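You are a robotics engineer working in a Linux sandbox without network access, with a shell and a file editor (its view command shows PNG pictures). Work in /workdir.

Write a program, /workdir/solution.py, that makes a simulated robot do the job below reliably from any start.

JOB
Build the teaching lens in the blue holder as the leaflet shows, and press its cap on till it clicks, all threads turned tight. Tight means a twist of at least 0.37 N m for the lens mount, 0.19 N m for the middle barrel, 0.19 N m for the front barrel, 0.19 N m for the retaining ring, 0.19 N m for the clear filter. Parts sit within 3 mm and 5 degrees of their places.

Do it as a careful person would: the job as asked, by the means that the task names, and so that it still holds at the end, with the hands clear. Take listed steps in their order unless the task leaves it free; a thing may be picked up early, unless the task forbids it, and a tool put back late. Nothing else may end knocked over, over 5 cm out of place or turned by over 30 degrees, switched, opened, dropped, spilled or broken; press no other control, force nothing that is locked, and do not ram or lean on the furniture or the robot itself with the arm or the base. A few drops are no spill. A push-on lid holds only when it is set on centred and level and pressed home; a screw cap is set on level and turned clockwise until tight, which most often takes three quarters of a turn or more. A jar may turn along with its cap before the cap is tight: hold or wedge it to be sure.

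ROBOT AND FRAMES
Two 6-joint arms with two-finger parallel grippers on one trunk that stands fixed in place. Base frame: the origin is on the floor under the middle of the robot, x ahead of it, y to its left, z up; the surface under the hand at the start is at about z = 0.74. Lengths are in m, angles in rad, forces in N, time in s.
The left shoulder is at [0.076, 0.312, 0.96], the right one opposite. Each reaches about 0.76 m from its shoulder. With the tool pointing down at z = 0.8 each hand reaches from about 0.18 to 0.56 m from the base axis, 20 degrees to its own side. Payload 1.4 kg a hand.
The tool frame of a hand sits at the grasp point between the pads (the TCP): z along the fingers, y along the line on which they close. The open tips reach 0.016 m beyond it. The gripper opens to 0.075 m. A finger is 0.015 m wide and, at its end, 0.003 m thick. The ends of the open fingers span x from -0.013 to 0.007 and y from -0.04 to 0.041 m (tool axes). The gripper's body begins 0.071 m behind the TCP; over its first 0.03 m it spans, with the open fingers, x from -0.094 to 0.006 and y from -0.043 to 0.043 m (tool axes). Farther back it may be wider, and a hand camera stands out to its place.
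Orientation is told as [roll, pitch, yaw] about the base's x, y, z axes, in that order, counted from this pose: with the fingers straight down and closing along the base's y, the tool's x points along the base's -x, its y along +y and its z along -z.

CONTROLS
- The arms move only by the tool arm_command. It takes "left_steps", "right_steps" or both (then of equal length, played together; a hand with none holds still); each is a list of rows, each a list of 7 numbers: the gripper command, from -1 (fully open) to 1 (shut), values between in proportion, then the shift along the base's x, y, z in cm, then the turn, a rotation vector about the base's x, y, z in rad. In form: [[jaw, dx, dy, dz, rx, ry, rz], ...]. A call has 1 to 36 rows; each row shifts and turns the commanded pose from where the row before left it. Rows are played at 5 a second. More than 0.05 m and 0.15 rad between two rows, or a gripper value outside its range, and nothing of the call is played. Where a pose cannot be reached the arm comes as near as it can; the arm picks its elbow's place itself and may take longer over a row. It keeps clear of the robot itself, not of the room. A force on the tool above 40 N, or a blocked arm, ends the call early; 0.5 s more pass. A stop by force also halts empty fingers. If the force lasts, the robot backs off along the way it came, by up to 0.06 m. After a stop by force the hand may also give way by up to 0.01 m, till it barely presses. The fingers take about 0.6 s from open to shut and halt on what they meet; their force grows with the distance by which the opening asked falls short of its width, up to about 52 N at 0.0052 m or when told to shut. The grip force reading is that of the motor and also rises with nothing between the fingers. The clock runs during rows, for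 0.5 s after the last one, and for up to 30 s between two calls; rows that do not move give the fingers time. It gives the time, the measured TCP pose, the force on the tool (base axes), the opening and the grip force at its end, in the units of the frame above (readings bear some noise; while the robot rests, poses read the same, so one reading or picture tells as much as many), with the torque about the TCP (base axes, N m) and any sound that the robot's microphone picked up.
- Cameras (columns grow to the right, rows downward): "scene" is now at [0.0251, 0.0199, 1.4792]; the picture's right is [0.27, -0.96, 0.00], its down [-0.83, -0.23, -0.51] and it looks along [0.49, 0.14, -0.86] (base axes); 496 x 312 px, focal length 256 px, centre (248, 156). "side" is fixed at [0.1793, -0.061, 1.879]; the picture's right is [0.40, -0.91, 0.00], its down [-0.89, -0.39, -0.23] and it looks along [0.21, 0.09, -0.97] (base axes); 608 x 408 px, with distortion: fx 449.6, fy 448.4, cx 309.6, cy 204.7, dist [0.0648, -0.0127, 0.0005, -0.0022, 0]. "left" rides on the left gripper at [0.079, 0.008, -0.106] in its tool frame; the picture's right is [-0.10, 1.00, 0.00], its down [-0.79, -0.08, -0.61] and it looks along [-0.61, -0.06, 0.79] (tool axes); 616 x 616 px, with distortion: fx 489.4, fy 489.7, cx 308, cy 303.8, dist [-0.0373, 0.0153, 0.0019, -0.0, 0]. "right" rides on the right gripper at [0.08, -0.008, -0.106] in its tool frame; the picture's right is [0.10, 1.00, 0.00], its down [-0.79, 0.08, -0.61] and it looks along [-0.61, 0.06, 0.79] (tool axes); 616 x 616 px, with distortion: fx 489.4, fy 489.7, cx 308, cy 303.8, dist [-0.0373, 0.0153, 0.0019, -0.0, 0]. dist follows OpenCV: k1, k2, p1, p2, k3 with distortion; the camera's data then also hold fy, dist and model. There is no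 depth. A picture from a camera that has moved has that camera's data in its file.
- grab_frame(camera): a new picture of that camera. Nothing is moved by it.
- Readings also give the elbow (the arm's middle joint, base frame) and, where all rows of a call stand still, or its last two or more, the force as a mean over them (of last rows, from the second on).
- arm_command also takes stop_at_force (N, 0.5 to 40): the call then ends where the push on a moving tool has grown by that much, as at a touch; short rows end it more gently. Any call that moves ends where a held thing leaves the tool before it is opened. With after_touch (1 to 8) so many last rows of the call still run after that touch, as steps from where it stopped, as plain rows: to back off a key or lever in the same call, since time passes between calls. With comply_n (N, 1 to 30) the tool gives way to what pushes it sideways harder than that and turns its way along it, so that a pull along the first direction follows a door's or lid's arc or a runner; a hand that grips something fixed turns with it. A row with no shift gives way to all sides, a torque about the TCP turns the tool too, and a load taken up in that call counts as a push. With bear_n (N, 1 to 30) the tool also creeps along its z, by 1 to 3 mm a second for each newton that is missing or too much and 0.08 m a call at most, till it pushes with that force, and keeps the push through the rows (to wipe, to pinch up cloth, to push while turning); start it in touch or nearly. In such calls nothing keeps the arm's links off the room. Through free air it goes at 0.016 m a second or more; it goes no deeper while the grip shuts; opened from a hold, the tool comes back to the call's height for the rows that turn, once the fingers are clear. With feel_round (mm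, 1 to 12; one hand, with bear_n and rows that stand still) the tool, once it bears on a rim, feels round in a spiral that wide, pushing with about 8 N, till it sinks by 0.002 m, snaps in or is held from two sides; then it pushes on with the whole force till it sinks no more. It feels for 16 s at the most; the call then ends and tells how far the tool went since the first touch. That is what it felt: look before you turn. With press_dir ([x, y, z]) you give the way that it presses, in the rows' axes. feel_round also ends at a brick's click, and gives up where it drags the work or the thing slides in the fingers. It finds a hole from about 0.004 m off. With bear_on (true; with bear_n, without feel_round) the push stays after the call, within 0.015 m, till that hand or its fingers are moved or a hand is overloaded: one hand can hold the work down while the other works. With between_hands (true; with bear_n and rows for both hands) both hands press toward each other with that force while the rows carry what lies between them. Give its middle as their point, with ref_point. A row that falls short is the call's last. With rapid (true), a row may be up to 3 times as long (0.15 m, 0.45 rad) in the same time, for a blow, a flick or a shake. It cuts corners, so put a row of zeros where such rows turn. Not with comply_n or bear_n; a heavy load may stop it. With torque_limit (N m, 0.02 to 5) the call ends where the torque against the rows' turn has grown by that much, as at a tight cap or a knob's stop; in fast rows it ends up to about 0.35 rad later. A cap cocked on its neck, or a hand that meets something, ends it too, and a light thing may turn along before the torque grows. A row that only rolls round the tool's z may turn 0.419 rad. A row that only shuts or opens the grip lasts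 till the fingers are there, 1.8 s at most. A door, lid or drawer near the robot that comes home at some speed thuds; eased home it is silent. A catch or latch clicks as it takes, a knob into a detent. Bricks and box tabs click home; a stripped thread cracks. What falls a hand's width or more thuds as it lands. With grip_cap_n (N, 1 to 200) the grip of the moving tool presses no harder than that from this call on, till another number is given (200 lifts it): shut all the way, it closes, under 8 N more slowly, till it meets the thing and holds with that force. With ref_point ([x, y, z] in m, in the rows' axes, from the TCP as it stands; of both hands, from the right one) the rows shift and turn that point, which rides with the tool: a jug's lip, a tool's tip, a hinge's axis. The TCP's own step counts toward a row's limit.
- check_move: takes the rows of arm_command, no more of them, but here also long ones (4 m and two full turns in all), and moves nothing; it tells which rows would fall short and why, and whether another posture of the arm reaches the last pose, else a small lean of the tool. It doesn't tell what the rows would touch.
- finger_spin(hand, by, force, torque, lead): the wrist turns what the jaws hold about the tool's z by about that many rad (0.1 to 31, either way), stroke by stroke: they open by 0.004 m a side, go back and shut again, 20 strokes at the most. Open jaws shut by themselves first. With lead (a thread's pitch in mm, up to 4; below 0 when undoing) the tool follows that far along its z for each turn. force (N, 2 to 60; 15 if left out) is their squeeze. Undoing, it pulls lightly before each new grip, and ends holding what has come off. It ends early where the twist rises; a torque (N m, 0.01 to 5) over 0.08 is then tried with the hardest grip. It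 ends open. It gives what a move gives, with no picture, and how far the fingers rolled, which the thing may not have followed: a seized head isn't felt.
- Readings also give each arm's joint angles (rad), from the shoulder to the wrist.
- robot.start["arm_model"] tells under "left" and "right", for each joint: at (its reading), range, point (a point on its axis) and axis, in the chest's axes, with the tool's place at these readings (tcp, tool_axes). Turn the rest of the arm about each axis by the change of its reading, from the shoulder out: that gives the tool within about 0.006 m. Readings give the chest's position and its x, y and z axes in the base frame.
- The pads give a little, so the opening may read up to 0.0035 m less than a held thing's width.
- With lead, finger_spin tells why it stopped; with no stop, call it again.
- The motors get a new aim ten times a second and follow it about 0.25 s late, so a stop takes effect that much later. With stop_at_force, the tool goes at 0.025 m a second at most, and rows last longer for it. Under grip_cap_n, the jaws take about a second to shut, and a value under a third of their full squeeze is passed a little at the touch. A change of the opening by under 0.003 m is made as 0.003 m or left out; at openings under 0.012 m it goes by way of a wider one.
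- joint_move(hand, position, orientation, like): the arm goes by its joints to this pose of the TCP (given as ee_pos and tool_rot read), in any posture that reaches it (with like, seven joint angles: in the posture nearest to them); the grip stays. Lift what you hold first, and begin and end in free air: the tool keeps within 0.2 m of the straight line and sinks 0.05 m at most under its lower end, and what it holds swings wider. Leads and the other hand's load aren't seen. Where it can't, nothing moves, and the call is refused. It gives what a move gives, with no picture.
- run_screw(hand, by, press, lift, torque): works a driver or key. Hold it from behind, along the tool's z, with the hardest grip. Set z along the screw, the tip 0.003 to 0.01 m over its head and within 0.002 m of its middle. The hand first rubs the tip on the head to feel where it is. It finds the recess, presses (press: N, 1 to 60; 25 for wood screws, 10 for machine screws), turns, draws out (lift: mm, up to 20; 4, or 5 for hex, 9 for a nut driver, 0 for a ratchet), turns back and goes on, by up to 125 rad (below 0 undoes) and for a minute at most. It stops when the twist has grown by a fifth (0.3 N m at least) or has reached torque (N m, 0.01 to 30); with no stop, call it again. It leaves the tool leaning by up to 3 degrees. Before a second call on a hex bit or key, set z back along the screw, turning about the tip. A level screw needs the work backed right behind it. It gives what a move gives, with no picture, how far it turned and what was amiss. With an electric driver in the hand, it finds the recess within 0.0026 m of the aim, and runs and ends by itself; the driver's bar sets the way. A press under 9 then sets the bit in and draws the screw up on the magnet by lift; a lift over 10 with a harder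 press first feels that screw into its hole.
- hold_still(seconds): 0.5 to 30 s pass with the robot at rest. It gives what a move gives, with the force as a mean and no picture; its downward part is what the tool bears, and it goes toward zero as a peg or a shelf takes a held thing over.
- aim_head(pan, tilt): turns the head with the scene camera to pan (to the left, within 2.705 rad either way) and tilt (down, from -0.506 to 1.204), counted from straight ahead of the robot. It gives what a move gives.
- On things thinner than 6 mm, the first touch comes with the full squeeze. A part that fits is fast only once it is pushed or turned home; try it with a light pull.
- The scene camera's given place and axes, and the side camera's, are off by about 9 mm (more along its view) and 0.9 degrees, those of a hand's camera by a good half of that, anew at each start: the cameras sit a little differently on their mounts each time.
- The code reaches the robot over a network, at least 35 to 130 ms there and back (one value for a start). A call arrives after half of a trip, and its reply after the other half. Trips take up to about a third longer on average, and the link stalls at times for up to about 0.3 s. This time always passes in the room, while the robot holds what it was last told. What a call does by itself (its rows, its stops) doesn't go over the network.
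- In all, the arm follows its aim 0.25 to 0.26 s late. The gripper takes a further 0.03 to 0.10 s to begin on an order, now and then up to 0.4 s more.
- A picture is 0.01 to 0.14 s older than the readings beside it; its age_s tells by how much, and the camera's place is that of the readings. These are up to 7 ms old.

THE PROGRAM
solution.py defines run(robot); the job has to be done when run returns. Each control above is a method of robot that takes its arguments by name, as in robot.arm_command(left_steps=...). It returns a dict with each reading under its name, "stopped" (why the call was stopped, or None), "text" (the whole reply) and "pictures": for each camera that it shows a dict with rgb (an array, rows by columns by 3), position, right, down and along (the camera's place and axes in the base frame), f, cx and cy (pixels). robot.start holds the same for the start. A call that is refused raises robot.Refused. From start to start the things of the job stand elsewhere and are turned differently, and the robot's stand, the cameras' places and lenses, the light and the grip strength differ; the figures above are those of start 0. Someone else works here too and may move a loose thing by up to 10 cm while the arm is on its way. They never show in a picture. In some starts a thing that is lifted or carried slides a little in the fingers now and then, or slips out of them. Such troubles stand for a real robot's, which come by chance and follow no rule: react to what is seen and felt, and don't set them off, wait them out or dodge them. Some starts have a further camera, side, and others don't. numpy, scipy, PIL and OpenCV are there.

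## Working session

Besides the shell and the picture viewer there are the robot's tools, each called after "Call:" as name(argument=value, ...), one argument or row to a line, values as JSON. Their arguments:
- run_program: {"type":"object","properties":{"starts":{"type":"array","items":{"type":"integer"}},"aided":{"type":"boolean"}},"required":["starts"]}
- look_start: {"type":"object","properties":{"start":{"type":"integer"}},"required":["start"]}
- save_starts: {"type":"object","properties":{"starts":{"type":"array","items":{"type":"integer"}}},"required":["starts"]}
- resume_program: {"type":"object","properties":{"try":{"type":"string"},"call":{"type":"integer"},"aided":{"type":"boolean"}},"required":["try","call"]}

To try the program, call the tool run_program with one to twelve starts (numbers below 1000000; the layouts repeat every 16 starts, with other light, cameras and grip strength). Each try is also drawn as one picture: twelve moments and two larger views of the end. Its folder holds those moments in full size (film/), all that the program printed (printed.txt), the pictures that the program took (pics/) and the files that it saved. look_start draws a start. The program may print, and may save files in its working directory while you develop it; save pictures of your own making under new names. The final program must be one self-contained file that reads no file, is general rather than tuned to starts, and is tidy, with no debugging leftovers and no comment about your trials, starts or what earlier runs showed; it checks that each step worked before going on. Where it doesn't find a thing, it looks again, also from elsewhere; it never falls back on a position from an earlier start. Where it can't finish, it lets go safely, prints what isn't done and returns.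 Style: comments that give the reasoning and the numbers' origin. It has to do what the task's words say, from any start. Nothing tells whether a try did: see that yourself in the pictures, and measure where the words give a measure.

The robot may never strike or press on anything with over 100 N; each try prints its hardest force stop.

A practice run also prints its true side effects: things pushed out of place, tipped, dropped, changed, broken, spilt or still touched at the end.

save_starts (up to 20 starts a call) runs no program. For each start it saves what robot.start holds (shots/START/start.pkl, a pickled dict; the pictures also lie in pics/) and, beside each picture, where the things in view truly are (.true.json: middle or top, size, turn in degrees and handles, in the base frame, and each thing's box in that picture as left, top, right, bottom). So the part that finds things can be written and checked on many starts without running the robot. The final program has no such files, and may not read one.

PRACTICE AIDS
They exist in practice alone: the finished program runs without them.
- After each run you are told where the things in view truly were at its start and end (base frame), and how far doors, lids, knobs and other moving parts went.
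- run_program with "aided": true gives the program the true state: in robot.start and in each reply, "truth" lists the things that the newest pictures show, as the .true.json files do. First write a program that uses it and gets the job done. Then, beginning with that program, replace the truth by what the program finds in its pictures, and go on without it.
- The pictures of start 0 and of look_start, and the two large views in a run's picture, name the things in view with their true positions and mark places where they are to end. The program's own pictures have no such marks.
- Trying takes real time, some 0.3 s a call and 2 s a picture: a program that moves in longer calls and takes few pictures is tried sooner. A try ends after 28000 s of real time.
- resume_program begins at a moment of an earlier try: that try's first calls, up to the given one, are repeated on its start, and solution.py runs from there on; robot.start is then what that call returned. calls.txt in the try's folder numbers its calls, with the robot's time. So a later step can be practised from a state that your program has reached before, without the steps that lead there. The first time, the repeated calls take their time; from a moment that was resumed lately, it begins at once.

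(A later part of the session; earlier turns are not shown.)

```bash
cd /workdir; cat src/a_geometry.py src/b_kit.py
```

```text
import math

import cv2
import numpy as np
from scipy.optimize import linear_sum_assignment
from scipy.spatial.transform import Rotation

MM = 1e-3
TABLE = 0.74
WORK_X, WORK_Y = (0.18, 0.82), (-0.62, 0.78)  # this robot's table; the next one has a kit of its own
UP = np.array([0.0, 0.0, 1.0])
SIDES = {"left": 1, "right": -1}

# ----------------------------------------------------------------------------------------------
# Geometry and kinematics
# ----------------------------------------------------------------------------------------------

DOWN = np.diag([-1.0, 1.0, -1.0])  # the tool's axes at roll = pitch = yaw = 0


def norm(v):
    return float(np.linalg.norm(v))


def skew(v):
    return np.array([[0, -v[2], v[1]], [v[2], 0, -v[0]], [-v[1], v[0], 0]], float)


def rot(v):
    """Rotation matrix of a rotation vector."""
    return cv2.Rodrigues(np.array(v, float))[0]


def rotvec(R):
    return Rotation.from_matrix(R).as_rotvec()


def turn(angle):
    return rot(UP * angle)


def heading(yaw):
    return np.array([math.cos(yaw), math.sin(yaw), 0.0])


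def aim(yaw, tilt):
    """Tool axes with level jaws and the fingers leaning by tilt from the vertical toward yaw."""
    return turn(yaw) @ rot([0, -tilt, 0]) @ DOWN


def yaw_of(R):
    return math.atan2(-R[0, 1], R[1, 1])


def between(a, b):
    """Rotation vector that takes the unit vector a to b."""
    w = np.cross(a, b)
    return w * math.atan2(norm(w), a @ b) / max(norm(w), 1e-12)


def frame_of(axis):
    """Some right-handed frame whose z is the given axis."""
    x = np.cross([0, 1.0, 0] if abs(axis[1]) < 0.9 else [1.0, 0, 0], axis)
    x /= norm(x)
    return np.column_stack([x, np.cross(axis, x), axis])


# The figures of robot.start["arm_model"], brought to the posture with the upper arm upright and
# the tool straight down. The two arms are mirror images, 0.3 m to either side.
HOME_ANGLES = np.array([0, 0, math.pi / 2, math.pi / 2, math.pi / 2, 0])
HOME_POINTS = np.array([[0.06, 0, 0.96], [0.08, 0, 0.96], [0.08, 0, 1.224],
                        [0.325, 0, 1.284], [0.325, 0, 1.21], [0.325, 0, 1.1747]])
HOME_TCP = np.array([0.281, 0, 1.0437])
JOINT_RANGE = np.array([[-2.583, 3.019], [-1.536, 2.059], [0.035, 3.054],
                        [-1.536, 1.536], [0.035, 3.107], [-2.059, 2.059]])
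# Rough link masses (joint that carries it, kg, place); only the pattern of the sag matters.
LINK_MASSES = [(1, 1.0, (0.08, 0, 1.1)), (2, 0.9, (0.2, 0, 1.27)),
               (3, 0.4, (0.34, 0, 1.24)), (5, 0.9, (0.325, 0, 1.14))]


def shoulder(side):
    return HOME_POINTS[0] + [0, 0.3 * SIDES[side], 0]


def bearing(side, p):
    """Direction in which the place p lies, seen from that arm's first joint."""
    s = shoulder(side)
    return math.atan2(p[1] - s[1], p[0] - s[0])


class Chain:
    """Forward kinematics: the tool's pose p, R and the joints' points, axes and gravity loads."""

    def __init__(self, side, q):
        s = SIDES[side]
        self.shift = np.array([0, 0.3 * s, 0])
        axes = np.array([[0, 0, -s], [0, 1, 0], [0, 1, 0], [0, 1, 0], [s, 0, 0], [0, 0, s]], float)
        R, t = np.eye(3), np.zeros(3)
        self.points, self.axes, self.links = np.zeros((6, 3)), np.zeros((6, 3)), []
        for i in range(6):
            point = HOME_POINTS[i] + self.shift
            self.points[i], self.axes[i] = R @ point + t, R @ axes[i]
            step = rot(axes[i] * (q[i] - HOME_ANGLES[i]))
            R, t = R @ step, t + R @ (point - step @ point)
            self.links.append((R, t))
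        self.p, self.R = R @ (HOME_TCP + self.shift) + t, R @ DOWN

    def jacobian(self, point):
        return np.vstack([np.cross(self.axes, point - self.points).T, self.axes.T])

    def loads(self):
        torque = np.zeros(6)
        for link, mass, place in LINK_MASSES:
            R, t = self.links[link]
            arm, axes = R @ (place + self.shift) + t - self.points, self.axes
            lever = axes[:, 1] * arm[:, 0] - axes[:, 0] * arm[:, 1]
            torque[:link + 1] += 9.81 * mass * lever[:link + 1]
        return torque


def inverse(side, p, R):
    """Joint angles (elbow up) for a tool pose, or None. The last two axes meet in the wrist point,
    and the three middle joints are parallel, so this has a closed form."""
    s = SIDES[side]
    wrist = p + R @ np.array([-0.044, 0, -0.1663]) - shoulder(side)
    azimuth = math.atan2(wrist[1], wrist[0])
    M = turn(-azimuth) @ R @ DOWN
    pitch = math.atan2(M[0, 2], M[2, 2])
    x = math.hypot(wrist[0], wrist[1]) - 0.02 + 0.074 * math.sin(pitch)
    z = wrist[2] + 0.074 * math.cos(pitch)
    upper, fore = 0.264, math.hypot(0.245, 0.06)
    cosine = (x * x + z * z - upper ** 2 - fore ** 2) / (2 * upper * fore)
    if abs(cosine) > 1:
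        return None
    bend = math.acos(cosine)
    lift = math.atan2(x, z) - math.atan2(fore * math.sin(bend), upper + fore * cosine)
    elbow = bend - math.atan2(0.245, 0.06) + math.pi / 2
    return np.array([-s * azimuth, lift, elbow, pitch - lift - elbow + math.pi,
                     math.pi / 2 - s * math.asin(np.clip(M[1, 2], -1, 1)),
                     s * math.atan2(M[1, 0], M[1, 1])])


def in_range(q, elbow=0.5):
    """The elbow is straight at 0.24 rad; near that, small tool steps need large joint steps."""
    return (q is not None and q[2] > elbow and np.all(q > JOINT_RANGE[:, 0] + 0.04)
            and np.all(q < JOINT_RANGE[:, 1] - 0.04))


# ----------------------------------------------------------------------------------------------
# The kit
# ----------------------------------------------------------------------------------------------

class Shape:
    """A turned part, in mm above its foot. rings: solid rings (inner r, outer r, z0, z1), which
    hide what lies behind them. edges: what shows as a line in a picture, circles (r, z) and the
    outlines of cylinders (r, z0, z1)."""

    def __init__(self, rings, edges, warp=np.eye(3)):
        self.rings, self.edges, self.warp = np.array(rings, float), list(edges), warp
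        self.radius, self.height = self.rings[:, 1].max() * MM, self.rings[:, 3].max() * MM

    def carrying(self, other, z):
        """This shape with another one standing on its axis at the height z."""
        z /= MM
        raised = [(e[0], *(h + z for h in e[1:])) for e in other.edges]
        return Shape(np.vstack([self.rings, other.rings + [0, 0, z, z]]), self.edges + raised)

    def squashed(self, direction, scale):
        """This shape made narrower along a direction (in the frame in which it is looked for)."""
        return Shape(self.rings, self.edges, np.eye(3) - (1 - scale) * np.outer(direction, direction))


class Part:
    """Heights of the part's foot above the table (mm): seat, when it is home; rest, when it is set
    on but not yet turned or pressed; entry, where its bore or spigot begins to guide it. wall: the
    radius at which it is gripped. tip: how high above its foot the fingers end, so that they stay
    clear of the parts below."""

    def __init__(self, name, colour, shape, fit="loose", seat=0, rest=None, entry=0, wall=0, tip=0,
                 turns=0, torque=0, soft=False):
        self.name, self.colour, self.shape = name, np.array(colour), shape
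        self.fit, self.turns, self.torque, self.soft = fit, turns, torque, soft
        self.seat, self.rest, self.entry = seat * MM, (rest or seat) * MM, entry * MM
        self.wall, self.tip = wall * MM, tip * MM


# Colours of the wall, as tone() gives them, and the brightness of the middle. What shows in the
# middle of an open ring depends on the view.
BLACK, GREY, GOLD, RED = (-1.6, 0, 0), (-0.45, 0, 0), (-0.8, 0.15, 0.5), (-1.5, 0.9, 0)
DARK, CLEAR, OPEN = (-1.7,), (-0.2,), (np.nan,)

HOLDER = Part("holder", (), Shape(
    [(-1, 43.8, 0, 13.9), (20.4, 43.8, 13.9, 19.1), (20.4, 40.9, 19.1, 22), (20.4, 28.2, 22, 24)],
    [(43.8, -1.4), (43.8, 19.1), (40.9, 22), (28.25, 23.9), (20.45, 23.9), (19.6, 13.9),
     (28.25, 22), (43.8, 3.5, 18)]))

# In the leaflet's order. The sizes are measured from close pictures of the parts.
KIT = [
    Part("lens mount", GREY + OPEN, Shape(
        [(13, 20, 0, 6), (13, 27, 6, 10), (15.2, 23, 10, 27), (15.2, 20.3, 27, 34), (13, 16, 10, 20)],
        [(15.2, 32.9), (19.35, 33.9), (22.95, 26.9), (22.95, 10), (26.95, 10), (26.95, 6), (13, 20),
         (22.95, 11, 26), (20.45, 28, 32)]),
        "thread", seat=18, rest=19, entry=24, wall=23, tip=13, turns=0.2, torque=0.37),
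    Part("small lens cell", GOLD + DARK, Shape(
        [(12.8, 14.8, 0, 24), (-1, 13, 0, 21)],
        [(14.8, 23.5), (12.8, 24), (14.8, 0.3), (14.8, 1.3, 23)]),
        seat=38, entry=52, wall=14.8, tip=15),
    Part("aperture ring", BLACK + OPEN, Shape(
        [(23.3, 28, 0, 17.5)],
        [(27.85, 17.4), (23.25, 17.4), (28, 0.3), (23.25, 1), (27.85, 1.3, 16.4)]),
        seat=28, entry=45, wall=28, tip=4),
    Part("middle barrel", GREY + OPEN, Shape(
        [(20.8, 28, 0, 8.5), (20.8, 24.3, 8.5, 12.5), (12.9, 24.3, 12.5, 29.8), (18.2, 24.3, 29.8, 33.4),
         (18.2, 22.2, 33.4, 40)],
        [(18.15, 39.3), (21.35, 40.3), (24.3, 33.4), (24.3, 8.6), (28, 8.6), (28.1, 1.1), (12.9, 29.8),
         (12.9, 12.5), (24.2, 9.6, 32.4), (22.2, 34.4, 38.3)]),
        "thread", seat=46, rest=49, entry=52, wall=24.3, tip=17, turns=3, torque=0.19),
    Part("iris unit", RED + OPEN, Shape(
        [(14.2, 17.9, 0, 18), (-1, 15, 0, 12)],
        [(17.9, 18), (14.15, 18.2), (17.8, 0.7), (17.8, 1.4, 17.2)]),
        seat=76, entry=86, wall=17.8, tip=11),
    Part("flat lens cell", GREY + DARK, Shape(
        [(15.3, 17.7, 3, 15), (-1, 15.5, 0, 12)],
        [(17.15, 15.2), (15.25, 15.2), (17.85, 3.1), (17.85, 3.3, 14.2)]),
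        seat=91, entry=94, wall=17.8, tip=4.5),
    Part("focus ring", BLACK + OPEN, Shape(
        [(24.9, 28.3, 0, 24)],
        [(28.4, 24.1), (24.9, 24.1), (27.9, 0.1), (25.1, 0.6), (28.9, 6, 23)]),
        seat=55, entry=81, wall=28.9, tip=8, soft=True),
    Part("front barrel", GREY + OPEN, Shape(
        [(23, 28.8, 0, 17), (15.9, 28.8, 17, 32), (21.3, 28.8, 32, 38), (21.3, 25.9, 38, 43.8)],
        [(21.3, 42.8), (24.95, 43.8), (28.85, 37.9), (28.85, 0.1), (15.9, 31.9), (15.9, 17), (25.95, 38.1),
         (21.3, 31.9), (28.85, 1.1, 36)]),
        "thread", seat=80, rest=83, entry=99, wall=28.8, tip=20, turns=3, torque=0.19),
    Part("large lens cell", GOLD + DARK, Shape(
        [(18.8, 20.8, 0, 20), (-1, 19, 0, 17)],
        [(20.8, 19.5), (18.85, 19.9), (20.8, 0.3), (20.8, 1.1, 19)]),
        seat=112, entry=124, wall=20.8, tip=12.5),
    Part("retaining ring", BLACK + OPEN, Shape(
        [(26.5, 28.8, 0, 22), (18.9, 26.5, 9, 17)],
        [(28.75, 21.9), (26.5, 21.9), (28.75, 0), (18.85, 16.9), (19.35, 9), (28.85, 15.9), (28.85, 14.1),
         (28.75, 1, 21)]),
        "thread", seat=118, rest=121, entry=125, wall=28.8, tip=6, turns=3, torque=0.19),
    Part("clear filter", GREY + CLEAR, Shape(
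        [(24.9, 27.7, 2.5, 10), (23.1, 26, 0, 3.9)],
        [(27.6, 10.4), (24.85, 9.9), (27.45, 2.2), (23.1, 3.9), (27.8, 3.5, 9.4)]),
        "thread", seat=138, rest=139, entry=141, wall=27.8, tip=4.5, turns=2, torque=0.19),
    Part("front cap", BLACK + DARK, Shape(
        [(-1, 28.2, 3.5, 11.5), (-1, 24.5, 0, 3.5)],
        [(28, 11), (28.15, 3.1), (28.45, 4.1, 10)]),
        "snap", seat=145, rest=147, entry=148, wall=28.4, tip=4.5),
]
THINGS = [HOLDER] + KIT
```

```bash
cd /workdir; cat src/c_vision.py src/d_rig.py
```

```text
# ----------------------------------------------------------------------------------------------
# Finding a known shape in a picture
# ----------------------------------------------------------------------------------------------

class View:
    """One picture with its lens. Points are in the camera's frame (right, down, along)."""

    def __init__(self, picture):
        self.rgb = picture["rgb"]
        self.rows, self.columns = self.rgb.shape[:2]
        self.f = np.array([picture["f"], picture.get("fy", picture["f"])], float)
        self.centre = np.array([picture["cx"], picture["cy"]], float)
        self.dist = np.array(picture.get("dist", np.zeros(5)), float)
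        u, _, v = np.linalg.svd(np.column_stack([picture["right"], picture["down"], picture["along"]]))
        self.given = np.array(picture["position"], float), u @ v
        self.smooth = cv2.GaussianBlur(self.rgb.astype(np.float32), (0, 0), 0.6)
        self.blocked = np.zeros((self.rows, self.columns), np.uint8)
        # Edge direction as a doubled-angle vector of length 0..1, so that faint and strong edges of
        # either polarity count alike. The square root evens out the grain; 0.07 is its slope.
        root = cv2.GaussianBlur(np.sqrt(self.smooth + 4), (0, 0), 0.8)
        gx, gy = cv2.Sobel(root, cv2.CV_32F, 1, 0) / 8, cv2.Sobel(root, cv2.CV_32F, 0, 1) / 8
        xx, xy, yy = (gx * gx).mean(2), (gx * gy).mean(2), (gy * gy).mean(2)
        self.directions = np.dstack([xx - yy, 2 * xy]) / (xx + yy + 0.07 ** 2)[..., None]

    def project(self, X):
        x, y = X[..., 0] / X[..., 2], X[..., 1] / X[..., 2]
        k1, k2, p1, p2, k3 = self.dist
        r = np.minimum(x * x + y * y, 2.0)
        gain = 1 + r * (k1 + r * (k2 + r * k3))
        return np.stack([x * gain + 2 * p1 * x * y + p2 * (r + 2 * x * x),
                         y * gain + 2 * p2 * x * y + p1 * (r + 2 * y * y)], -1) * self.f + self.centre

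    def rays(self, pixels):
        K = np.array([[self.f[0], 0, self.centre[0]], [0, self.f[1], self.centre[1]], [0, 0, 1]])
        flat = cv2.undistortPoints(np.array(pixels, float).reshape(-1, 1, 2), K, self.dist).reshape(-1, 2)
        return np.column_stack([flat, np.ones(len(flat))])

    def trace(self, X, tangents):
        """Pixels and unit normals of edge points, and which of them the picture shows."""
        pixels = self.project(X)
        t = self.project(X + 1e-4 * tangents) - pixels
        normals = np.column_stack([t[:, 1], -t[:, 0]]) / (np.linalg.norm(t, axis=1)[:, None] + 1e-12)
        return pixels, normals, self.shows(pixels) & (X[:, 2] > 0.02)

    def shows(self, pixels):
        ok = np.all((pixels > 4) & (pixels < [self.columns - 5, self.rows - 5]), axis=1)
        column, row = pixels[ok].round().astype(int).T
        ok[ok] = self.blocked[row, column] == 0
        return ok

    def block(self, X, grow):
        """Marks the convex hull of these points, and grow pixels around it, as hidden."""
        X = X[X[:, 2] > 0.01]
        if len(X) > 2:
            hull = cv2.convexHull(self.project(X).clip(-5000, 5000).round().astype(np.int32))
            cv2.fillConvexPoly(self.blocked, hull, 1)
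            cv2.polylines(self.blocked, [hull], True, 1, 2 * grow + 1)

    def best_shift(self, pixels, normals, reach):
        """The shift, within reach pixels, at which the edge directions agree best, and its score."""
        field = cv2.copyMakeBorder(self.directions, reach, reach, reach, reach, cv2.BORDER_CONSTANT)
        size = 2 * reach + 1
        score = np.zeros((size, size), np.float32)
        for (column, row), (nx, ny) in zip(pixels.round().astype(int), normals):
            window = field[row:row + size, column:column + size]
            score += (nx * nx - ny * ny) * window[..., 0] + 2 * nx * ny * window[..., 1]
        row, column = np.unravel_index(score.argmax(), score.shape)
        return score[row, column] / len(pixels), np.array([column - reach, row - reach], float)

    def nearest_edges(self, pixels, normals, reach):
        """For each point, the way along its normal to the nearest edge and that edge's clarity 0..1."""
        steps = np.arange(-reach - 1, reach + 1.01, 0.5)
        line = pixels[:, None] + normals[:, None] * steps[None, :, None]
        along = np.column_stack([-normals[:, 1], normals[:, 0]])[:, None]
        profile = sum(cv2.remap(self.smooth, (line + along * k).astype(np.float32), None, cv2.INTER_CUBIC,
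                                borderMode=cv2.BORDER_REPLICATE) for k in (-1.2, 0, 1.2)) / 3
        slope = np.sqrt(((profile[:, 2:] - profile[:, :-2]) ** 2).mean(2))
        contrast = slope[:, 1:-1] ** 2 / (4 * (profile[:, 2:-2].mean(2).clip(0) + 4))
        peak = (slope[:, 1:-1] >= slope[:, :-2]) & (slope[:, 1:-1] > slope[:, 2:])
        clarity = peak * contrast / (contrast + 0.15 ** 2)
        steps = steps[2:-2]
        j = (clarity * np.exp(-0.5 * (steps / (0.6 * reach)) ** 2)).argmax(1)
        i = np.arange(len(j))
        a, b, c = slope[i, j], slope[i, j + 1], slope[i, j + 2]
        return steps[j] + 0.5 * np.clip(0.5 * (a - c) / np.minimum(a - 2 * b + c, -1e-6), -0.5, 0.5), clarity[i, j]

    def pixels_per_metre(self, X, normals):
        """How far an edge moves along its normal as its point X moves."""
        g = normals * self.f / X[:, 2:]
        return np.column_stack([g, -(g * X[:, :2]).sum(1) / X[:, 2]])


def hidden_by(rings, X, eye):
    """Which points X a shape's rings hide from the eye (all in the shape's frame). The rings are
    shrunk by half a millimetre, or they would hide their own chamfered edges."""
    d = eye - X
    dz = np.where(abs(d[:, 2]) < 1e-9, 1e-9, d[:, 2])
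    a, b, c = (d[:, :2] ** 2).sum(1) + 1e-12, (d[:, :2] * X[:, :2]).sum(1), (X[:, :2] ** 2).sum(1)
    hidden = np.zeros(len(X), bool)
    for inner, outer, z0, z1 in (rings + [0.5, -0.5, 0.5, -0.5]) * MM:
        ta, tb = (z0 - X[:, 2]) / dz, (z1 - X[:, 2]) / dz
        t0, t1 = np.maximum(np.minimum(ta, tb), 0), np.minimum(np.maximum(ta, tb), 1)
        near, first, last = ((a * t + 2 * b) * t + c for t in (np.clip(-b / a, t0, t1), t0, t1))
        hidden |= (t1 > t0) & (near < outer ** 2) & (np.maximum(first, last) > max(inner, 0) ** 2)
    return hidden


def edge_points(shape, view, foot, axis, gap=3.0):
    """Points about gap pixels apart on the edges that face the camera, with pixels and normals, the
    edges' numbers, and the share of such points that is in the picture and not blocked."""
    F = shape.warp @ frame_of(axis)
    eye = -np.linalg.solve(F, foot)
    density = view.f[0] / norm(foot + axis * shape.height / 2) / gap
    azimuth, distance = math.atan2(eye[1], eye[0]), math.hypot(eye[0], eye[1])
    rows = []
    for number, edge in enumerate(shape.edges):
        r, z = edge[0] * MM, edge[1] * MM
        if len(edge) == 2:
            n = max(12, int(2 * math.pi * r * density))
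            t = azimuth + (np.arange(n) + 0.5) * 2 * math.pi / n
            rows.append(np.column_stack([r * np.cos(t), r * np.sin(t), np.full(n, z),
                                         -np.sin(t), np.cos(t), np.zeros(n), np.full(n, number)]))
        elif distance > 1.3 * r:
            length = edge[2] * MM - z
            n = max(1, int(length * density * distance / norm(eye)))
            for t in azimuth + np.array([-1, 1]) * math.acos(r / distance):
                rows.append([[r * math.cos(t), r * math.sin(t), z + length * (k + 0.5) / n, 0, 0, 1, number]
                             for k in range(n)])
    rows = np.vstack(rows)
    rows = rows[~hidden_by(shape.rings, rows[:, :3], eye)]
    X = rows[:, :3] @ F.T + foot
    pixels, normals, ok = view.trace(X, rows[:, 3:6] @ F.T)
    return X[ok], pixels[ok], normals[ok], rows[ok, 6].astype(int), ok.mean() if len(ok) else 0.0


class Fit:
    """A shape's pose in the camera's frame. information: the inverse covariance of the foot's place
    and of the axis's lean (about the x and y of frame_of). score: 0..1, how much of the edge was
    found. share: how much of it is in view. evidence: grows with the length of edge found beyond the
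    0.35 that a wrong shape gets by chance, so a plain shape does not win over a richer one."""

    def __init__(self, foot, axis, information, matches, share):
        self.foot, self.axis, self.information, self.share = foot, axis, information, share
        self.score, self.evidence = float(matches.mean()), float((matches - 0.35).sum())


def refine(shape, view, foot, axis, lean=0.03):
    """Draws a pose that is a few pixels off onto the edges (robust Gauss-Newton)."""
    first_foot, first_axis = foot, axis
    prior = np.array([1 / 0.01 ** 2] * 3 + [1 / lean ** 2] * 2)
    for reach in (5, 4, 3, 3, 2, 2, 2):
        X, pixels, normals, _, share = edge_points(shape, view, foot, axis)
        if len(X) < 15:
            return None
        way, clarity = view.nearest_edges(pixels, normals, reach)
        g, F = view.pixels_per_metre(X, normals), frame_of(axis)[:, :2]
        J = np.column_stack([g, np.cross(X - foot, g) @ F])
        back, step = np.r_[first_foot - foot, F.T @ np.cross(axis, first_axis)], np.zeros(5)
        for _ in range(4):
            weight = 0.5 * clarity / (1 + ((way - J @ step) / (0.3 * reach)) ** 2) ** 2
            information = (J.T * weight) @ J
            step = np.linalg.solve(information + np.diag(prior), J.T @ (weight * way) + prior * back)
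        foot, axis = foot + step[:3], rot(F @ step[3:]) @ axis
    return Fit(foot, axis, information, clarity * np.exp(-0.5 * ((way - J @ step) / 0.7) ** 2), share)


def find(shape, view, foot, axis, reach, depth, lean=0.03):
    """Looks for a shape within reach pixels and a share depth of its distance from a guessed pose."""
    guesses, middle = [], foot + axis * shape.height / 2
    # One step in distance moves the outline by about a pixel and a half.
    count = int(min(4, depth * shape.radius * view.f[0] / norm(middle) / 1.5 + 0.5))
    for scale in 1 + depth * np.arange(-count, count + 1) / max(count, 1):
        X, pixels, normals, _, _ = edge_points(shape, view, middle * scale - middle + foot, axis, 5)
        if len(X) >= 10:
            score, shift = view.best_shift(pixels, normals, reach)
            ray = view.rays(view.project(middle) + shift)[0]
            swing = rot(between(middle / norm(middle), ray / norm(ray)))
            guesses.append((score, swing @ (middle * scale - middle + foot), swing @ axis))
    guesses.sort(key=lambda guess: -guess[0])
    fits = [refine(shape, view, foot, axis, lean) for _, foot, axis in guesses[:3]]
    return max(filter(None, fits), key=lambda fit: fit.score, default=None)


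def hull_points(shape, foot, axis):
    t = np.linspace(0, 2 * math.pi, 24, endpoint=False)
    circles = [np.column_stack([r * np.cos(t), r * np.sin(t), np.full(24, z)])
               for _, r, z0, z1 in shape.rings * MM for z in (z0, z1)]
    return np.vstack(circles) @ frame_of(axis).T + foot


def tone(shape, view, foot, axis):
    """The colour just inside a shape's outline against that of the table just outside, which
    cancels light and colour cast: log ratios of green, of red to green, of green to blue, and of
    green in the middle of the top. The table is the brighter half of what lies around."""
    corners = cv2.convexHull(view.project(hull_points(shape, foot, axis)).astype(np.float32))[:, 0]
    outline = np.vstack([corners + (np.roll(corners, 1, 0) - corners) * t for t in (0, 0.33, 0.67)])
    centre, top = corners.mean(0), view.project(foot + axis * shape.height)
    middle = top + np.vstack([(outline - centre) * scale for scale in (0.15, 0.3)])
    samples = []
    for pixels in (centre + (outline - centre) * 0.93, centre + (outline - centre) * 1.25, middle):
        columns, rows = pixels[view.shows(pixels)].round().astype(int).T
        if len(rows) < 5:
            return np.full(4, 9.0)
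        samples.append(view.smooth[rows, columns] + 8)
    wall, around, middle = samples
    table = np.median(around[around[:, 1] >= np.median(around[:, 1])], 0)
    red, green, blue = np.log(np.median(wall, 0) / table)
    return np.array([green, red - green, green - blue, math.log(np.median(middle[:, 1]) / table[1])])


def has_colour(part, view, foot, axis):
    """Metal and glass mirror their surroundings, so brightness counts for less than hue."""
    return norm(np.nan_to_num(tone(part.shape, view, foot, axis) - part.colour) * [1, 1.8, 2.2, 0.6]) < 0.85


def in_work_area(place):
    return WORK_X[0] < place[0] < WORK_X[1] and WORK_Y[0] < place[1] < WORK_Y[1]


def on_table(view, camera, pixel, height):
    """The foot (camera frame) of an upright thing whose point at this height shows at the pixel;
    None if that lies outside the work area or too far off to tell parts apart."""
    eye, axes = camera
    ray = view.rays(pixel)[0]
    drop = -(axes @ ray)[2]
    if drop < 0.1:
        return None
    foot = ray * (eye[2] - TABLE - height) / drop - axes[2] * height
    return foot if norm(foot) < 0.45 and in_work_area(eye + axes @ foot) else None


def identify(things, view, camera, pixel):
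    """Which of these things stands on the table within about 3 cm of a pixel: (thing, fit) or None."""
    up, found = camera[1][2], []
    for thing in things:
        shape = thing.shape
        foot = on_table(view, camera, pixel, shape.height / 2)
        if foot is None:
            continue
        X, pixels, normals, _, _ = edge_points(shape, view, foot, up, 6)
        if len(X) < 10:
            continue
        score, shift = view.best_shift(pixels, normals, int(0.036 * view.f[0] / norm(foot)))
        foot = on_table(view, camera, pixel + shift, shape.height / 2)
        if score > 0.25 and foot is not None and has_colour(thing, view, foot, up):
            fit = find(shape, view, foot, up, 6, 0.0)
            if fit is not None and fit.score > 0.42 and has_colour(thing, view, fit.foot, fit.axis):
                found.append((thing, fit))
    return max(found, key=lambda pair: pair[1].evidence, default=None)


def sightings(things, view, camera):
    """Tries these things wherever the unblocked part of a picture is rich in edges. Yields
    (thing, fit) for each that shows nearly whole."""
    things, tried = list(things), np.zeros_like(view.blocked)
    edges = np.linalg.norm(view.directions, axis=2)
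    for _ in range(60):
        busy = cv2.GaussianBlur(cv2.resize(edges * (view.blocked == 0), None, fx=0.25, fy=0.25,
                                           interpolation=cv2.INTER_AREA), (0, 0), 3) * (tried[::4, ::4] == 0)
        _, peak, _, (column, row) = cv2.minMaxLoc(busy)
        if peak < 0.22 or not things:
            return
        pixel = np.array([4 * column + 2, 4 * row + 2])
        found = identify(things, view, camera, pixel)
        if found is None:
            cv2.circle(tried, tuple(pixel.tolist()), 30, 1, -1)
            continue
        thing, fit = found
        view.block(hull_points(thing.shape, fit.foot, fit.axis), 4)
        if fit.share > 0.85:
            things.remove(thing)
            yield found


# The hand cameras' nominal mounts in the tool frame, and a finger's outline (mm; y from its pad) as
# those cameras show it.
MOUNT = {side: (np.array([0.0796, 0.0078 * s, -0.1063]), Rotation.from_matrix(
    np.array([[-0.0976 * s, 0.9952, 0], [-0.7868, -0.077 * s, -0.6124], [-0.6095, -0.06 * s, 0.7906]]).T
).as_matrix()) for side, s in SIDES.items()}
FINGER = np.array([[7.55, 19.97, -47.0], [6.73, 6.86, -13.48], [6.03, 2.42, 14.89],
                   [4.76, 0, 15.16], [-7.93, 0, 14.57], [-34.57, 0, -24.0]]) * MM
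FINGER_EDGES = [(0, 1, 14), (1, 2, 8), (2, 3, 2), (3, 4, 5), (4, 5, 22)]  # corners, points on the edge
FINGER_HULLS = [np.array(hull) * MM for hull in (
    [(6, 2.5, 15), (5, 0, 15.2), (-8, 0, 14.6), (-8, 2.5, 14.6), (6.7, 7, -13.5), (6.7, 0, -13.5), (-27.5, 0, -13.5)],
    [(6.7, 7, -13.5), (6.7, 0, -13.5), (-27.5, 0, -13.5), (8, 26, -60), (8, 0, -60), (-60, 0, -60)])]
WIDE_OPEN = 0.075
MOUNT_SPREAD = np.array([0.005] * 3 + [0.006] * 3)  # m, rad: "a good half" of 9 mm and 0.9 degrees


def mount_with(side, error):
    place, axes = MOUNT[side]
    return place + error[:3], rot(error[3:]) @ axes


def measure_mount(side, views):
    """The camera's true place on its gripper, from the outline of the open fingers. Returns the
    mount's error and its covariance."""
    points, tangents = [], []
    for mirror in ([1, 1, 1], [1, -1, 1]):
        for a, b, n in FINGER_EDGES:
            t = np.linspace(0.1, 0.9, n)[:, None]
            points.append((FINGER[a] * (1 - t) + FINGER[b] * t + [0, WIDE_OPEN / 2, 0]) * mirror)
            tangents.append(np.tile((FINGER[b] - FINGER[a]) / norm(FINGER[b] - FINGER[a]) * mirror, (n, 1)))
    points, tangents = np.vstack(points), np.vstack(tangents)

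    def outline(view, error):
        place, axes = mount_with(side, error)
        X = (points - place) @ axes
        pixels, normals, ok = view.trace(X, tangents @ axes)
        g = view.pixels_per_metre(X, normals) @ axes.T
        return pixels[ok], normals[ok], -np.column_stack([g, np.cross(points - place, g)])[ok]

    axes, guesses = MOUNT[side][1], []
    for view in views:
        view.blocked[:] = 0
        for depth in np.arange(-0.02, 0.021, 0.005):
            error = np.r_[axes[:, 2] * depth, 0, 0, 0]
            score, shift = view.best_shift(*outline(view, error)[:2], 60)
            error[:3] -= axes[:, :2] @ (shift / view.f) * 0.135  # the fingers' distance
            guesses.append((score, error))
    error = max(guesses, key=lambda guess: guess[0])[1]
    for reach in (8, 6, 4, 3, 2, 2, 2):
        found = []
        for view in views:
            pixels, normals, J = outline(view, error)
            found.append((J, *view.nearest_edges(pixels, normals, reach)))
        J, way, clarity = (np.concatenate(column) for column in zip(*found))
        step = np.zeros(6)
        for _ in range(4):
            weight = clarity / (1 + ((way - J @ step) / (0.4 * reach)) ** 2) ** 2 / len(views)
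            information = (J.T * weight) @ J
            step = np.linalg.solve(information + np.diag(MOUNT_SPREAD ** -2),
                                   J.T @ (weight * way) - error / MOUNT_SPREAD ** 2)
        error = error + step
    # Neighbouring edge points share their errors, so only a fifth of the information is counted.
    return error, np.linalg.inv(0.2 * information + np.diag(MOUNT_SPREAD ** -2))


def block_gripper(view, mount, opening):
    place, axes = mount
    for mirror in ([1, 1, 1], [1, -1, 1]):
        for hull in FINGER_HULLS:
            view.block(((hull + [0, opening / 2, 0]) * mirror - place) @ axes, 5)
    rail = np.array([[x, y, z] for y in (-0.08, 0.08) for x, z in ((0.008, -0.054), (0.008, -0.13))])
    view.block((rail - place) @ axes, 5)


# ----------------------------------------------------------------------------------------------
# Calibration: where the hands and the things truly are
# ----------------------------------------------------------------------------------------------

class Rig:
    """The motors' readings are degrees off, so one Kalman filter learns both arms' errors together
    with the places of the things on the table, from every picture of a hand camera. Per arm: joint
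    zeros, camera mount, shift and turn of the arm's foot, sag of the four loaded joints, and a small
    slack (play, whatever else is left) that holds only near the posture of the last picture."""

    ZEROS, MOUNT, FOOT, SAG, SLACK = (np.arange(a, b) for a, b in ((0, 6), (6, 12), (12, 18), (18, 22), (22, 28)))
    SLACK_SPREAD = np.array([0.0006, 0.0009, 0.0006, 0.002, 0.002, 0.002])
    SPREAD = np.r_[[0.045] * 6, MOUNT_SPREAD, 0.015, 0.008, 0.008, [0.012] * 3,
                   0.0015, 0.0015, 0.005, 0.005, SLACK_SPREAD]
    USUAL_SAG = 0.0014, 0, 0.007, 0.006  # rad per N m

    def __init__(self):
        self.x, self.C = np.zeros(56 + 2 * len(THINGS)), np.eye(56 + 2 * len(THINGS))
        self.first = {"left": 0, "right": 28}
        self.last_posture = {side: np.zeros(6) for side in SIDES}
        for side in SIDES:
            self.forget(side)

    def forget(self, side):
        self.reset(self.first[side] + np.arange(28), 0.0, np.diag(self.SPREAD ** 2))
        self.x[self.first[side] + self.SAG] = self.USUAL_SAG

    def slots(self, thing):
        return 56 + 2 * THINGS.index(thing) + np.arange(2)

    def place(self, thing):
        return np.r_[self.x[self.slots(thing)], TABLE]

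    def reset(self, slots, mean, covariance):
        self.x[slots] = mean
        self.C[slots, :] = self.C[:, slots] = 0
        self.C[np.ix_(slots, slots)] = covariance

    def put(self, thing, place, spread):
        self.reset(self.slots(thing), place[:2], np.eye(2) * spread ** 2)

    def mount(self, side):
        return mount_with(side, self.x[self.first[side] + self.MOUNT])

    def slack_share(self, side, q):
        return math.exp(-norm(q - self.last_posture[side]) / 0.6)

    def chain(self, side, q):
        """The arm's chain at the motor angles q, its loads, and the tool's true pose."""
        x = self.x[self.first[side]:]
        loads = Chain(side, q).loads()[1:5]
        chain = Chain(side, q + x[self.ZEROS] + np.r_[0, x[self.SAG] * loads, 0])
        foot, slack = x[self.FOOT], x[self.SLACK] * self.slack_share(side, q)
        lean, origin = rot(foot[3:]), shoulder(side)
        return chain, loads, origin + lean @ (chain.p - origin) + foot[:3] + slack[:3], rot(slack[3:]) @ lean @ chain.R

    def tool(self, side, q):
        return self.chain(side, q)[2:]

    def motors_for(self, side, p, R):
        """The motor angles that bring the tool truly to p, R; None where it can't get there."""
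        x, origin = self.x[self.first[side]:], shoulder(side)
        foot, q, sag, slack = x[self.FOOT], None, np.zeros(6), np.zeros(6)
        lean = rot(foot[3:])
        for _ in range(2):
            if q is not None:
                slack = x[self.SLACK] * self.slack_share(side, q)
            q = inverse(side, origin + lean.T @ (p - slack[:3] - foot[:3] - origin), lean.T @ rot(-slack[3:]) @ R)
            if q is None:
                return None
            q = q - x[self.ZEROS]
            sag[1:5] = x[self.SAG] * Chain(side, q - sag).loads()[1:5]
            q = q - sag
        return q

    def new_posture(self, side, q):
        """Before a picture: the slack is forgotten as far as the arm has moved. Any move at all may
        take up the gears' play anew."""
        keep = self.slack_share(side, q) * (0.8 if norm(q - self.last_posture[side]) > 0.001 else 1)
        slots = self.first[side] + self.SLACK
        self.x[slots] *= keep
        self.C[slots, :] *= keep
        self.C[:, slots] *= keep
        self.C[slots, slots] += (1 - keep ** 2) * self.SLACK_SPREAD ** 2
        self.last_posture[side] = q

    def camera(self, side, q):
        """The camera's true pose, and how it (shift, turn) depends on the filter's state."""
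        chain, loads, p, R = self.chain(side, q)
        place, axes = self.mount(side)
        eye, first = p + R @ place, self.first[side]
        joints = chain.jacobian(chain.p + chain.R @ place)
        J = np.zeros((6, len(self.x)))
        J[:, first + self.ZEROS] = joints
        J[:, first + self.SAG] = joints[:, 1:5] * loads
        J[:, first + self.MOUNT] = np.kron(np.eye(2), R)
        for slots, pivot in ((self.FOOT, shoulder(side)), (self.SLACK, p)):
            J[:, first + slots] = np.block([[np.eye(3), -skew(eye - pivot)], [np.zeros((3, 3)), np.eye(3)]])
        return eye, R @ axes, J

    def expect(self, side, q, thing):
        """Foot and axis of an upright thing in the camera's frame, and their dependence on the state."""
        eye, axes, J = self.camera(side, q)
        ray = self.place(thing) - eye
        G = np.vstack([axes.T @ (skew(ray) @ J[3:] - J[:3]), -frame_of(axes[2])[:, :2].T @ axes.T @ J[3:]])
        G[:3, self.slots(thing)] = axes.T[:, :2]
        return axes.T @ ray, axes[2], G

    def learn(self, side, q, thing, fit, height):
        """Takes in a fit whose edges lie about this high above the foot, unless it contradicts what
        is known (chi-square over 30 with five degrees of freedom)."""
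        F, middle = frame_of(fit.axis)[:, :2], fit.foot + fit.axis * height
        # Besides the grain, the shapes are good to about 0.15 mm, 0.3 % in size and 0.25 degrees.
        floor = np.diag([0.00015 ** 2] * 3 + [0.0045 ** 2] * 2)
        floor[:3, :3] += np.outer(middle, middle) * 0.003 ** 2
        lever = np.eye(5)
        lever[:3, 3:] = skew(fit.axis * height) @ F
        noise = np.linalg.inv(0.3 * fit.information + np.diag([1e2] * 3 + [1] * 2)) + lever @ floor @ lever.T
        before = self.x.copy()
        for _ in range(2):
            foot, axis, G = self.expect(side, q, thing)
            miss = np.r_[fit.foot - foot, F.T @ np.cross(axis, fit.axis)] + G @ (self.x - before)
            spread = np.linalg.inv(G @ self.C @ G.T + noise)
            gain = self.C @ G.T @ spread
            self.x = before + gain @ miss
        if miss @ spread @ miss > 30:
            self.x = before
            return False
        self.C = self.C - gain @ G @ self.C
        self.C = (self.C + self.C.T) / 2
        return True
```

```bash
cd /workdir; cat src/e_hand.py src/f_plan.py
```

```text
# ----------------------------------------------------------------------------------------------
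# Moving a hand
# ----------------------------------------------------------------------------------------------

STIFFNESS = np.array([85.0, 85, 85, 10, 10, 10])  # N m per rad by which a joint trails its command


class Trouble(Exception):
    """A step did not go as it should."""


class Hand:
    """One arm, moved in true coordinates. Rows count from the last commanded pose, so that pose is
    kept track of (in the motors' terms); bias is what is added to make up for the joints' friction."""

    def __init__(self, job, side):
        self.job, self.rig, self.side = job, job.rig, side
        self.command = self.reading()
        self.bias = np.zeros(6)
        self.jaw = -1.0
        self.load = None  # the part in the fingers
        self.grasp = None  # its foot and axis in the tool's frame

    def read(self, name):
        return np.array(self.job.last[f"{self.side}_{name}"])

    def reading(self):
        return self.read("ee_pos"), Rotation.from_euler("xyz", self.read("tool_rot")).as_matrix() @ DOWN

    def joints(self):
        """The pose reading is less noisy than the joint readings, so the angles are taken from it."""
        q = inverse(self.side, *self.reading())
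        return self.read("joint angles")[[0, 1, 3, 4, 5, 6]] if q is None else q

    def pose(self):
        return self.rig.tool(self.side, self.joints())

    def reaches(self, p, R, elbow=0.5):
        return in_range(self.rig.motors_for(self.side, p, R), elbow)

    def send(self, rows, **options):
        """Returns why these rows were not played to their end, or None."""
        reply = self.job.call("arm_command", **{f"{self.side}_steps": [[float(v) for v in row] for row in rows]},
                              **options)
        return reply["stopped"] or next((key for key in reply if "out of reach" in key), None)

    def play(self, poses, push=0.0, **options):
        """Plays these true poses, one a row, pressing down with push newtons: each joint is asked
        on by as much as it yields to that force. Returns why the arm stopped early, or None."""
        steps, (p0, R0) = [], self.command
        q0 = inverse(self.side, p0, R0)
        for p, R in poses:
            q = self.rig.motors_for(self.side, p, R)
            if q is None:
                raise Trouble(f"the {self.side} hand can't reach {p.round(3)}")
            chain = Chain(self.side, q)
            chain = Chain(self.side, q - chain.jacobian(chain.p)[2] * push / STIFFNESS)
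            p, R = chain.p + self.bias[:3], rot(self.bias[3:]) @ chain.R
            # Joints that go faster than 0.15 rad a row leave the arm swaying when the call ends.
            steps += line(p0, R0, p, R, 0.048, 0.145, 1 if q0 is None else np.abs(q - q0).max() / 0.15)
            p0, R0, q0 = p, R, q
        while steps:
            batch, steps = [self.command] + steps[:36], steps[36:]
            rows = [[self.jaw, *(100 * (b[0] - a[0])), *rotvec(b[1] @ a[1].T)] for a, b in zip(batch, batch[1:])]
            self.command, why = batch[-1], self.send(rows, **options)
            if why:
                self.job.resync()
                return why
        return None

    def move(self, poses, push=0.0):
        why = self.play(poses, push)
        if why:
            raise Trouble(why)

    def go(self, p, R, step=0.012):
        self.move(line(*self.pose(), p, R, step, 0.12) + [(p, R)])

    def settle(self, p, R, point=np.zeros(3), within=0.0004, tries=3):
        """Goes to a pose nearby and corrects the command till this point of the tool rests in place."""
        if norm(self.pose()[0] - p) > 0.003:
            self.move([(p, R)] * 2)
        for _ in range(tries):
            now, axes = self.pose()
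            miss, lean = p + R @ point - now - axes @ point, rotvec(R @ axes.T)
            if norm(miss[:2]) < within and abs(miss[2]) < 2 * within + 0.0004 and norm(lean) < 20 * within:
                return
            self.bias += 0.8 * np.r_[miss - np.cross(lean, R @ point), lean]
            self.move([(p, R)] * 2)

    def set_jaws(self, opening):
        self.jaw = jaw_command(opening)
        if self.send([[self.jaw, 0, 0, 0, 0, 0, 0]]):
            self.job.resync()

    def grip(self, part, foot, firm=False):
        """Shuts the fingers on an upright part. To carry it they shut by only 1.8 mm more than its
        width, which gives about 15 N (rubber needs 3 mm and goes oval with more)."""
        self.set_jaws(0 if firm else 2 * part.wall - (0.003 if part.soft else 0.0018))
        p, R = self.pose()
        self.load, self.grasp = part, (R.T @ (foot - p), R[2])
        if abs(self.read("opening") - 2 * part.wall) > 0.005:
            raise Trouble(f"the fingers did not shut on the {part.name} as they should")

    def let_go(self):
        """Takes the push off, so that the hand does not spring, and opens the fingers."""
        self.bias = np.zeros(6)
        self.play([self.pose()] * 2)
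        self.set_jaws(jaw_gap(self.load))
        self.load = None

    def held(self):
        """Foot and axis of the part in the fingers."""
        p, R = self.pose()
        return p + R @ self.grasp[0], R @ self.grasp[1]

    def pose_to_hold(self, foot, yaw):
        """The tool pose that has the held part upright with its foot at this place."""
        R = aim(0, 0.4)
        R = rot(between(R @ self.grasp[1], UP)) @ R
        R = turn(yaw - yaw_of(R)) @ R
        return foot - R @ self.grasp[0], R


def jaw_command(opening):
    return 1 - 2 * opening / WIDE_OPEN


def jaw_gap(part):
    """The opening with which to come at a part: 6.5 mm to spare on either side."""
    return min(WIDE_OPEN, 2 * part.wall + 0.013)


def line(p0, R0, p1, R1, step, angle, count=1):
    """Poses on the straight way from one pose to another, without the first."""
    w = rotvec(R1 @ R0.T)
    n = max(1, math.ceil(max(norm(p1 - p0) / step, norm(w) / angle, count)))
    return [(p0 + (p1 - p0) * k / n, rot(w * k / n) @ R0) for k in range(1, n + 1)]


# ----------------------------------------------------------------------------------------------
# Keeping clear of things
# ----------------------------------------------------------------------------------------------

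FLOOR = TABLE + 0.044  # the top of the tallest part: hands travel above it, whatever stands there
STAND_FRONT, STAND_TOP = 0.175, 0.86  # the robot's own stand
PAD = np.array([-0.001, 0, 0.008])  # the middle of the fingers' ends: a held part's axis goes through it
# Cross-sections of a finger in mm: z, x from, x to, thickness.
FINGER_SECTIONS = [(15, -8, 6, 3), (8, -13, 6, 4), (0, -18, 6.5, 5), (-7, -23, 6.5, 6), (-14, -28, 7, 7.5),
                   (-24, -35, 7, 11.5), (-35, -43, 7, 15.5), (-47, -60, 8, 20), (-60, -94, 8, 26), (-71, -94, 8, 26)]
FINGER_POINTS = np.array([(x, y, z) for z, x0, x1, thick in FINGER_SECTIONS for y in (0, thick)
                          for x in np.linspace(x0, x1, 2 + int((x1 - x0) / 14))]) * MM
# Balls (x, y, z, radius; mm) that cover the rails, the gripper's body, the camera and its stalk.
BODY_BALLS = np.array([(x, y, -78, 10) for x in (-88, -58, -28, 0) for y in (-36, -12, 12, 36)]
                      + [(-44, 0, z, 33) for z in (-100, -130, -160, -190)]
                      + [(x, 0, -106, 9) for x in (0, 15, 30, 45, 60)]
                      + [(x, y, z, r) for x, z, r in ((80, -108, 12), (91, -121, 14)) for y in (-12, 12)]) * MM


def tip_depth(tilt):
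    """How far the fingers' lowest corner lies below PAD."""
    corners = FINGER[2:5] - PAD
    return float(np.max(corners[:, 0] * math.sin(tilt) + corners[:, 2] * math.cos(tilt)))


def grip_pose(part, foot, yaw, tilt):
    """The tool pose for gripping an upright part. A hand that leans far grips higher up, to keep its
    camera off the table."""
    R = aim(yaw, tilt)
    tip = max(part.tip, min(part.shape.height - 0.008, 0.1 * (tilt - 0.8)))
    return foot + UP * (tip + tip_depth(tilt)) - R @ PAD, R


def hand_balls(side, p, R, opening, load=None):
    """Balls (x, y, z, radius) that cover the hand, the forearm and what is held (points in the
    tool's frame)."""
    finger = FINGER_POINTS + [0, opening / 2, 0]
    points = np.vstack([finger, finger * [1, -1, 1]] + ([] if load is None else [load]))
    balls = np.vstack([np.column_stack([points, np.zeros(len(points))]), BODY_BALLS])
    balls[:, :3] = balls[:, :3] @ R.T + p
    q = inverse(side, p, R)
    if q is None:
        return balls
    chain = Chain(side, q)
    elbow, wrist, last = chain.points[2:5]
    motor = last + 0.06 * SIDES[side] * chain.axes[4]
    arm = [motor] + [wrist + (elbow - wrist) * k / 6 for k in range(7)]
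    return np.vstack([balls, np.column_stack([arm, np.full(len(arm), 0.045)])])


def corner_distance(out, over):
    return np.where((out > 0) & (over > 0), np.hypot(out, over), np.maximum(out, over))


def gap_to_posts(balls, posts):
    """The least distance to upright cylinders (x, y, radius, top); negative inside."""
    if not len(posts):
        return 1.0
    posts = np.array(posts)
    out = np.hypot(balls[:, :1] - posts[:, 0], balls[:, 1:2] - posts[:, 1]) - posts[:, 2]
    over = balls[:, 2:3] - posts[:, 3]
    return float((corner_distance(out, over) - balls[:, 3:]).min())


def gap_to_stand(balls):
    return float((corner_distance(balls[:, 0] - STAND_FRONT, balls[:, 2] - STAND_TOP) - balls[:, 3]).min())


def lowest(balls):
    return float((balls[:, 2] - balls[:, 3]).min())
```

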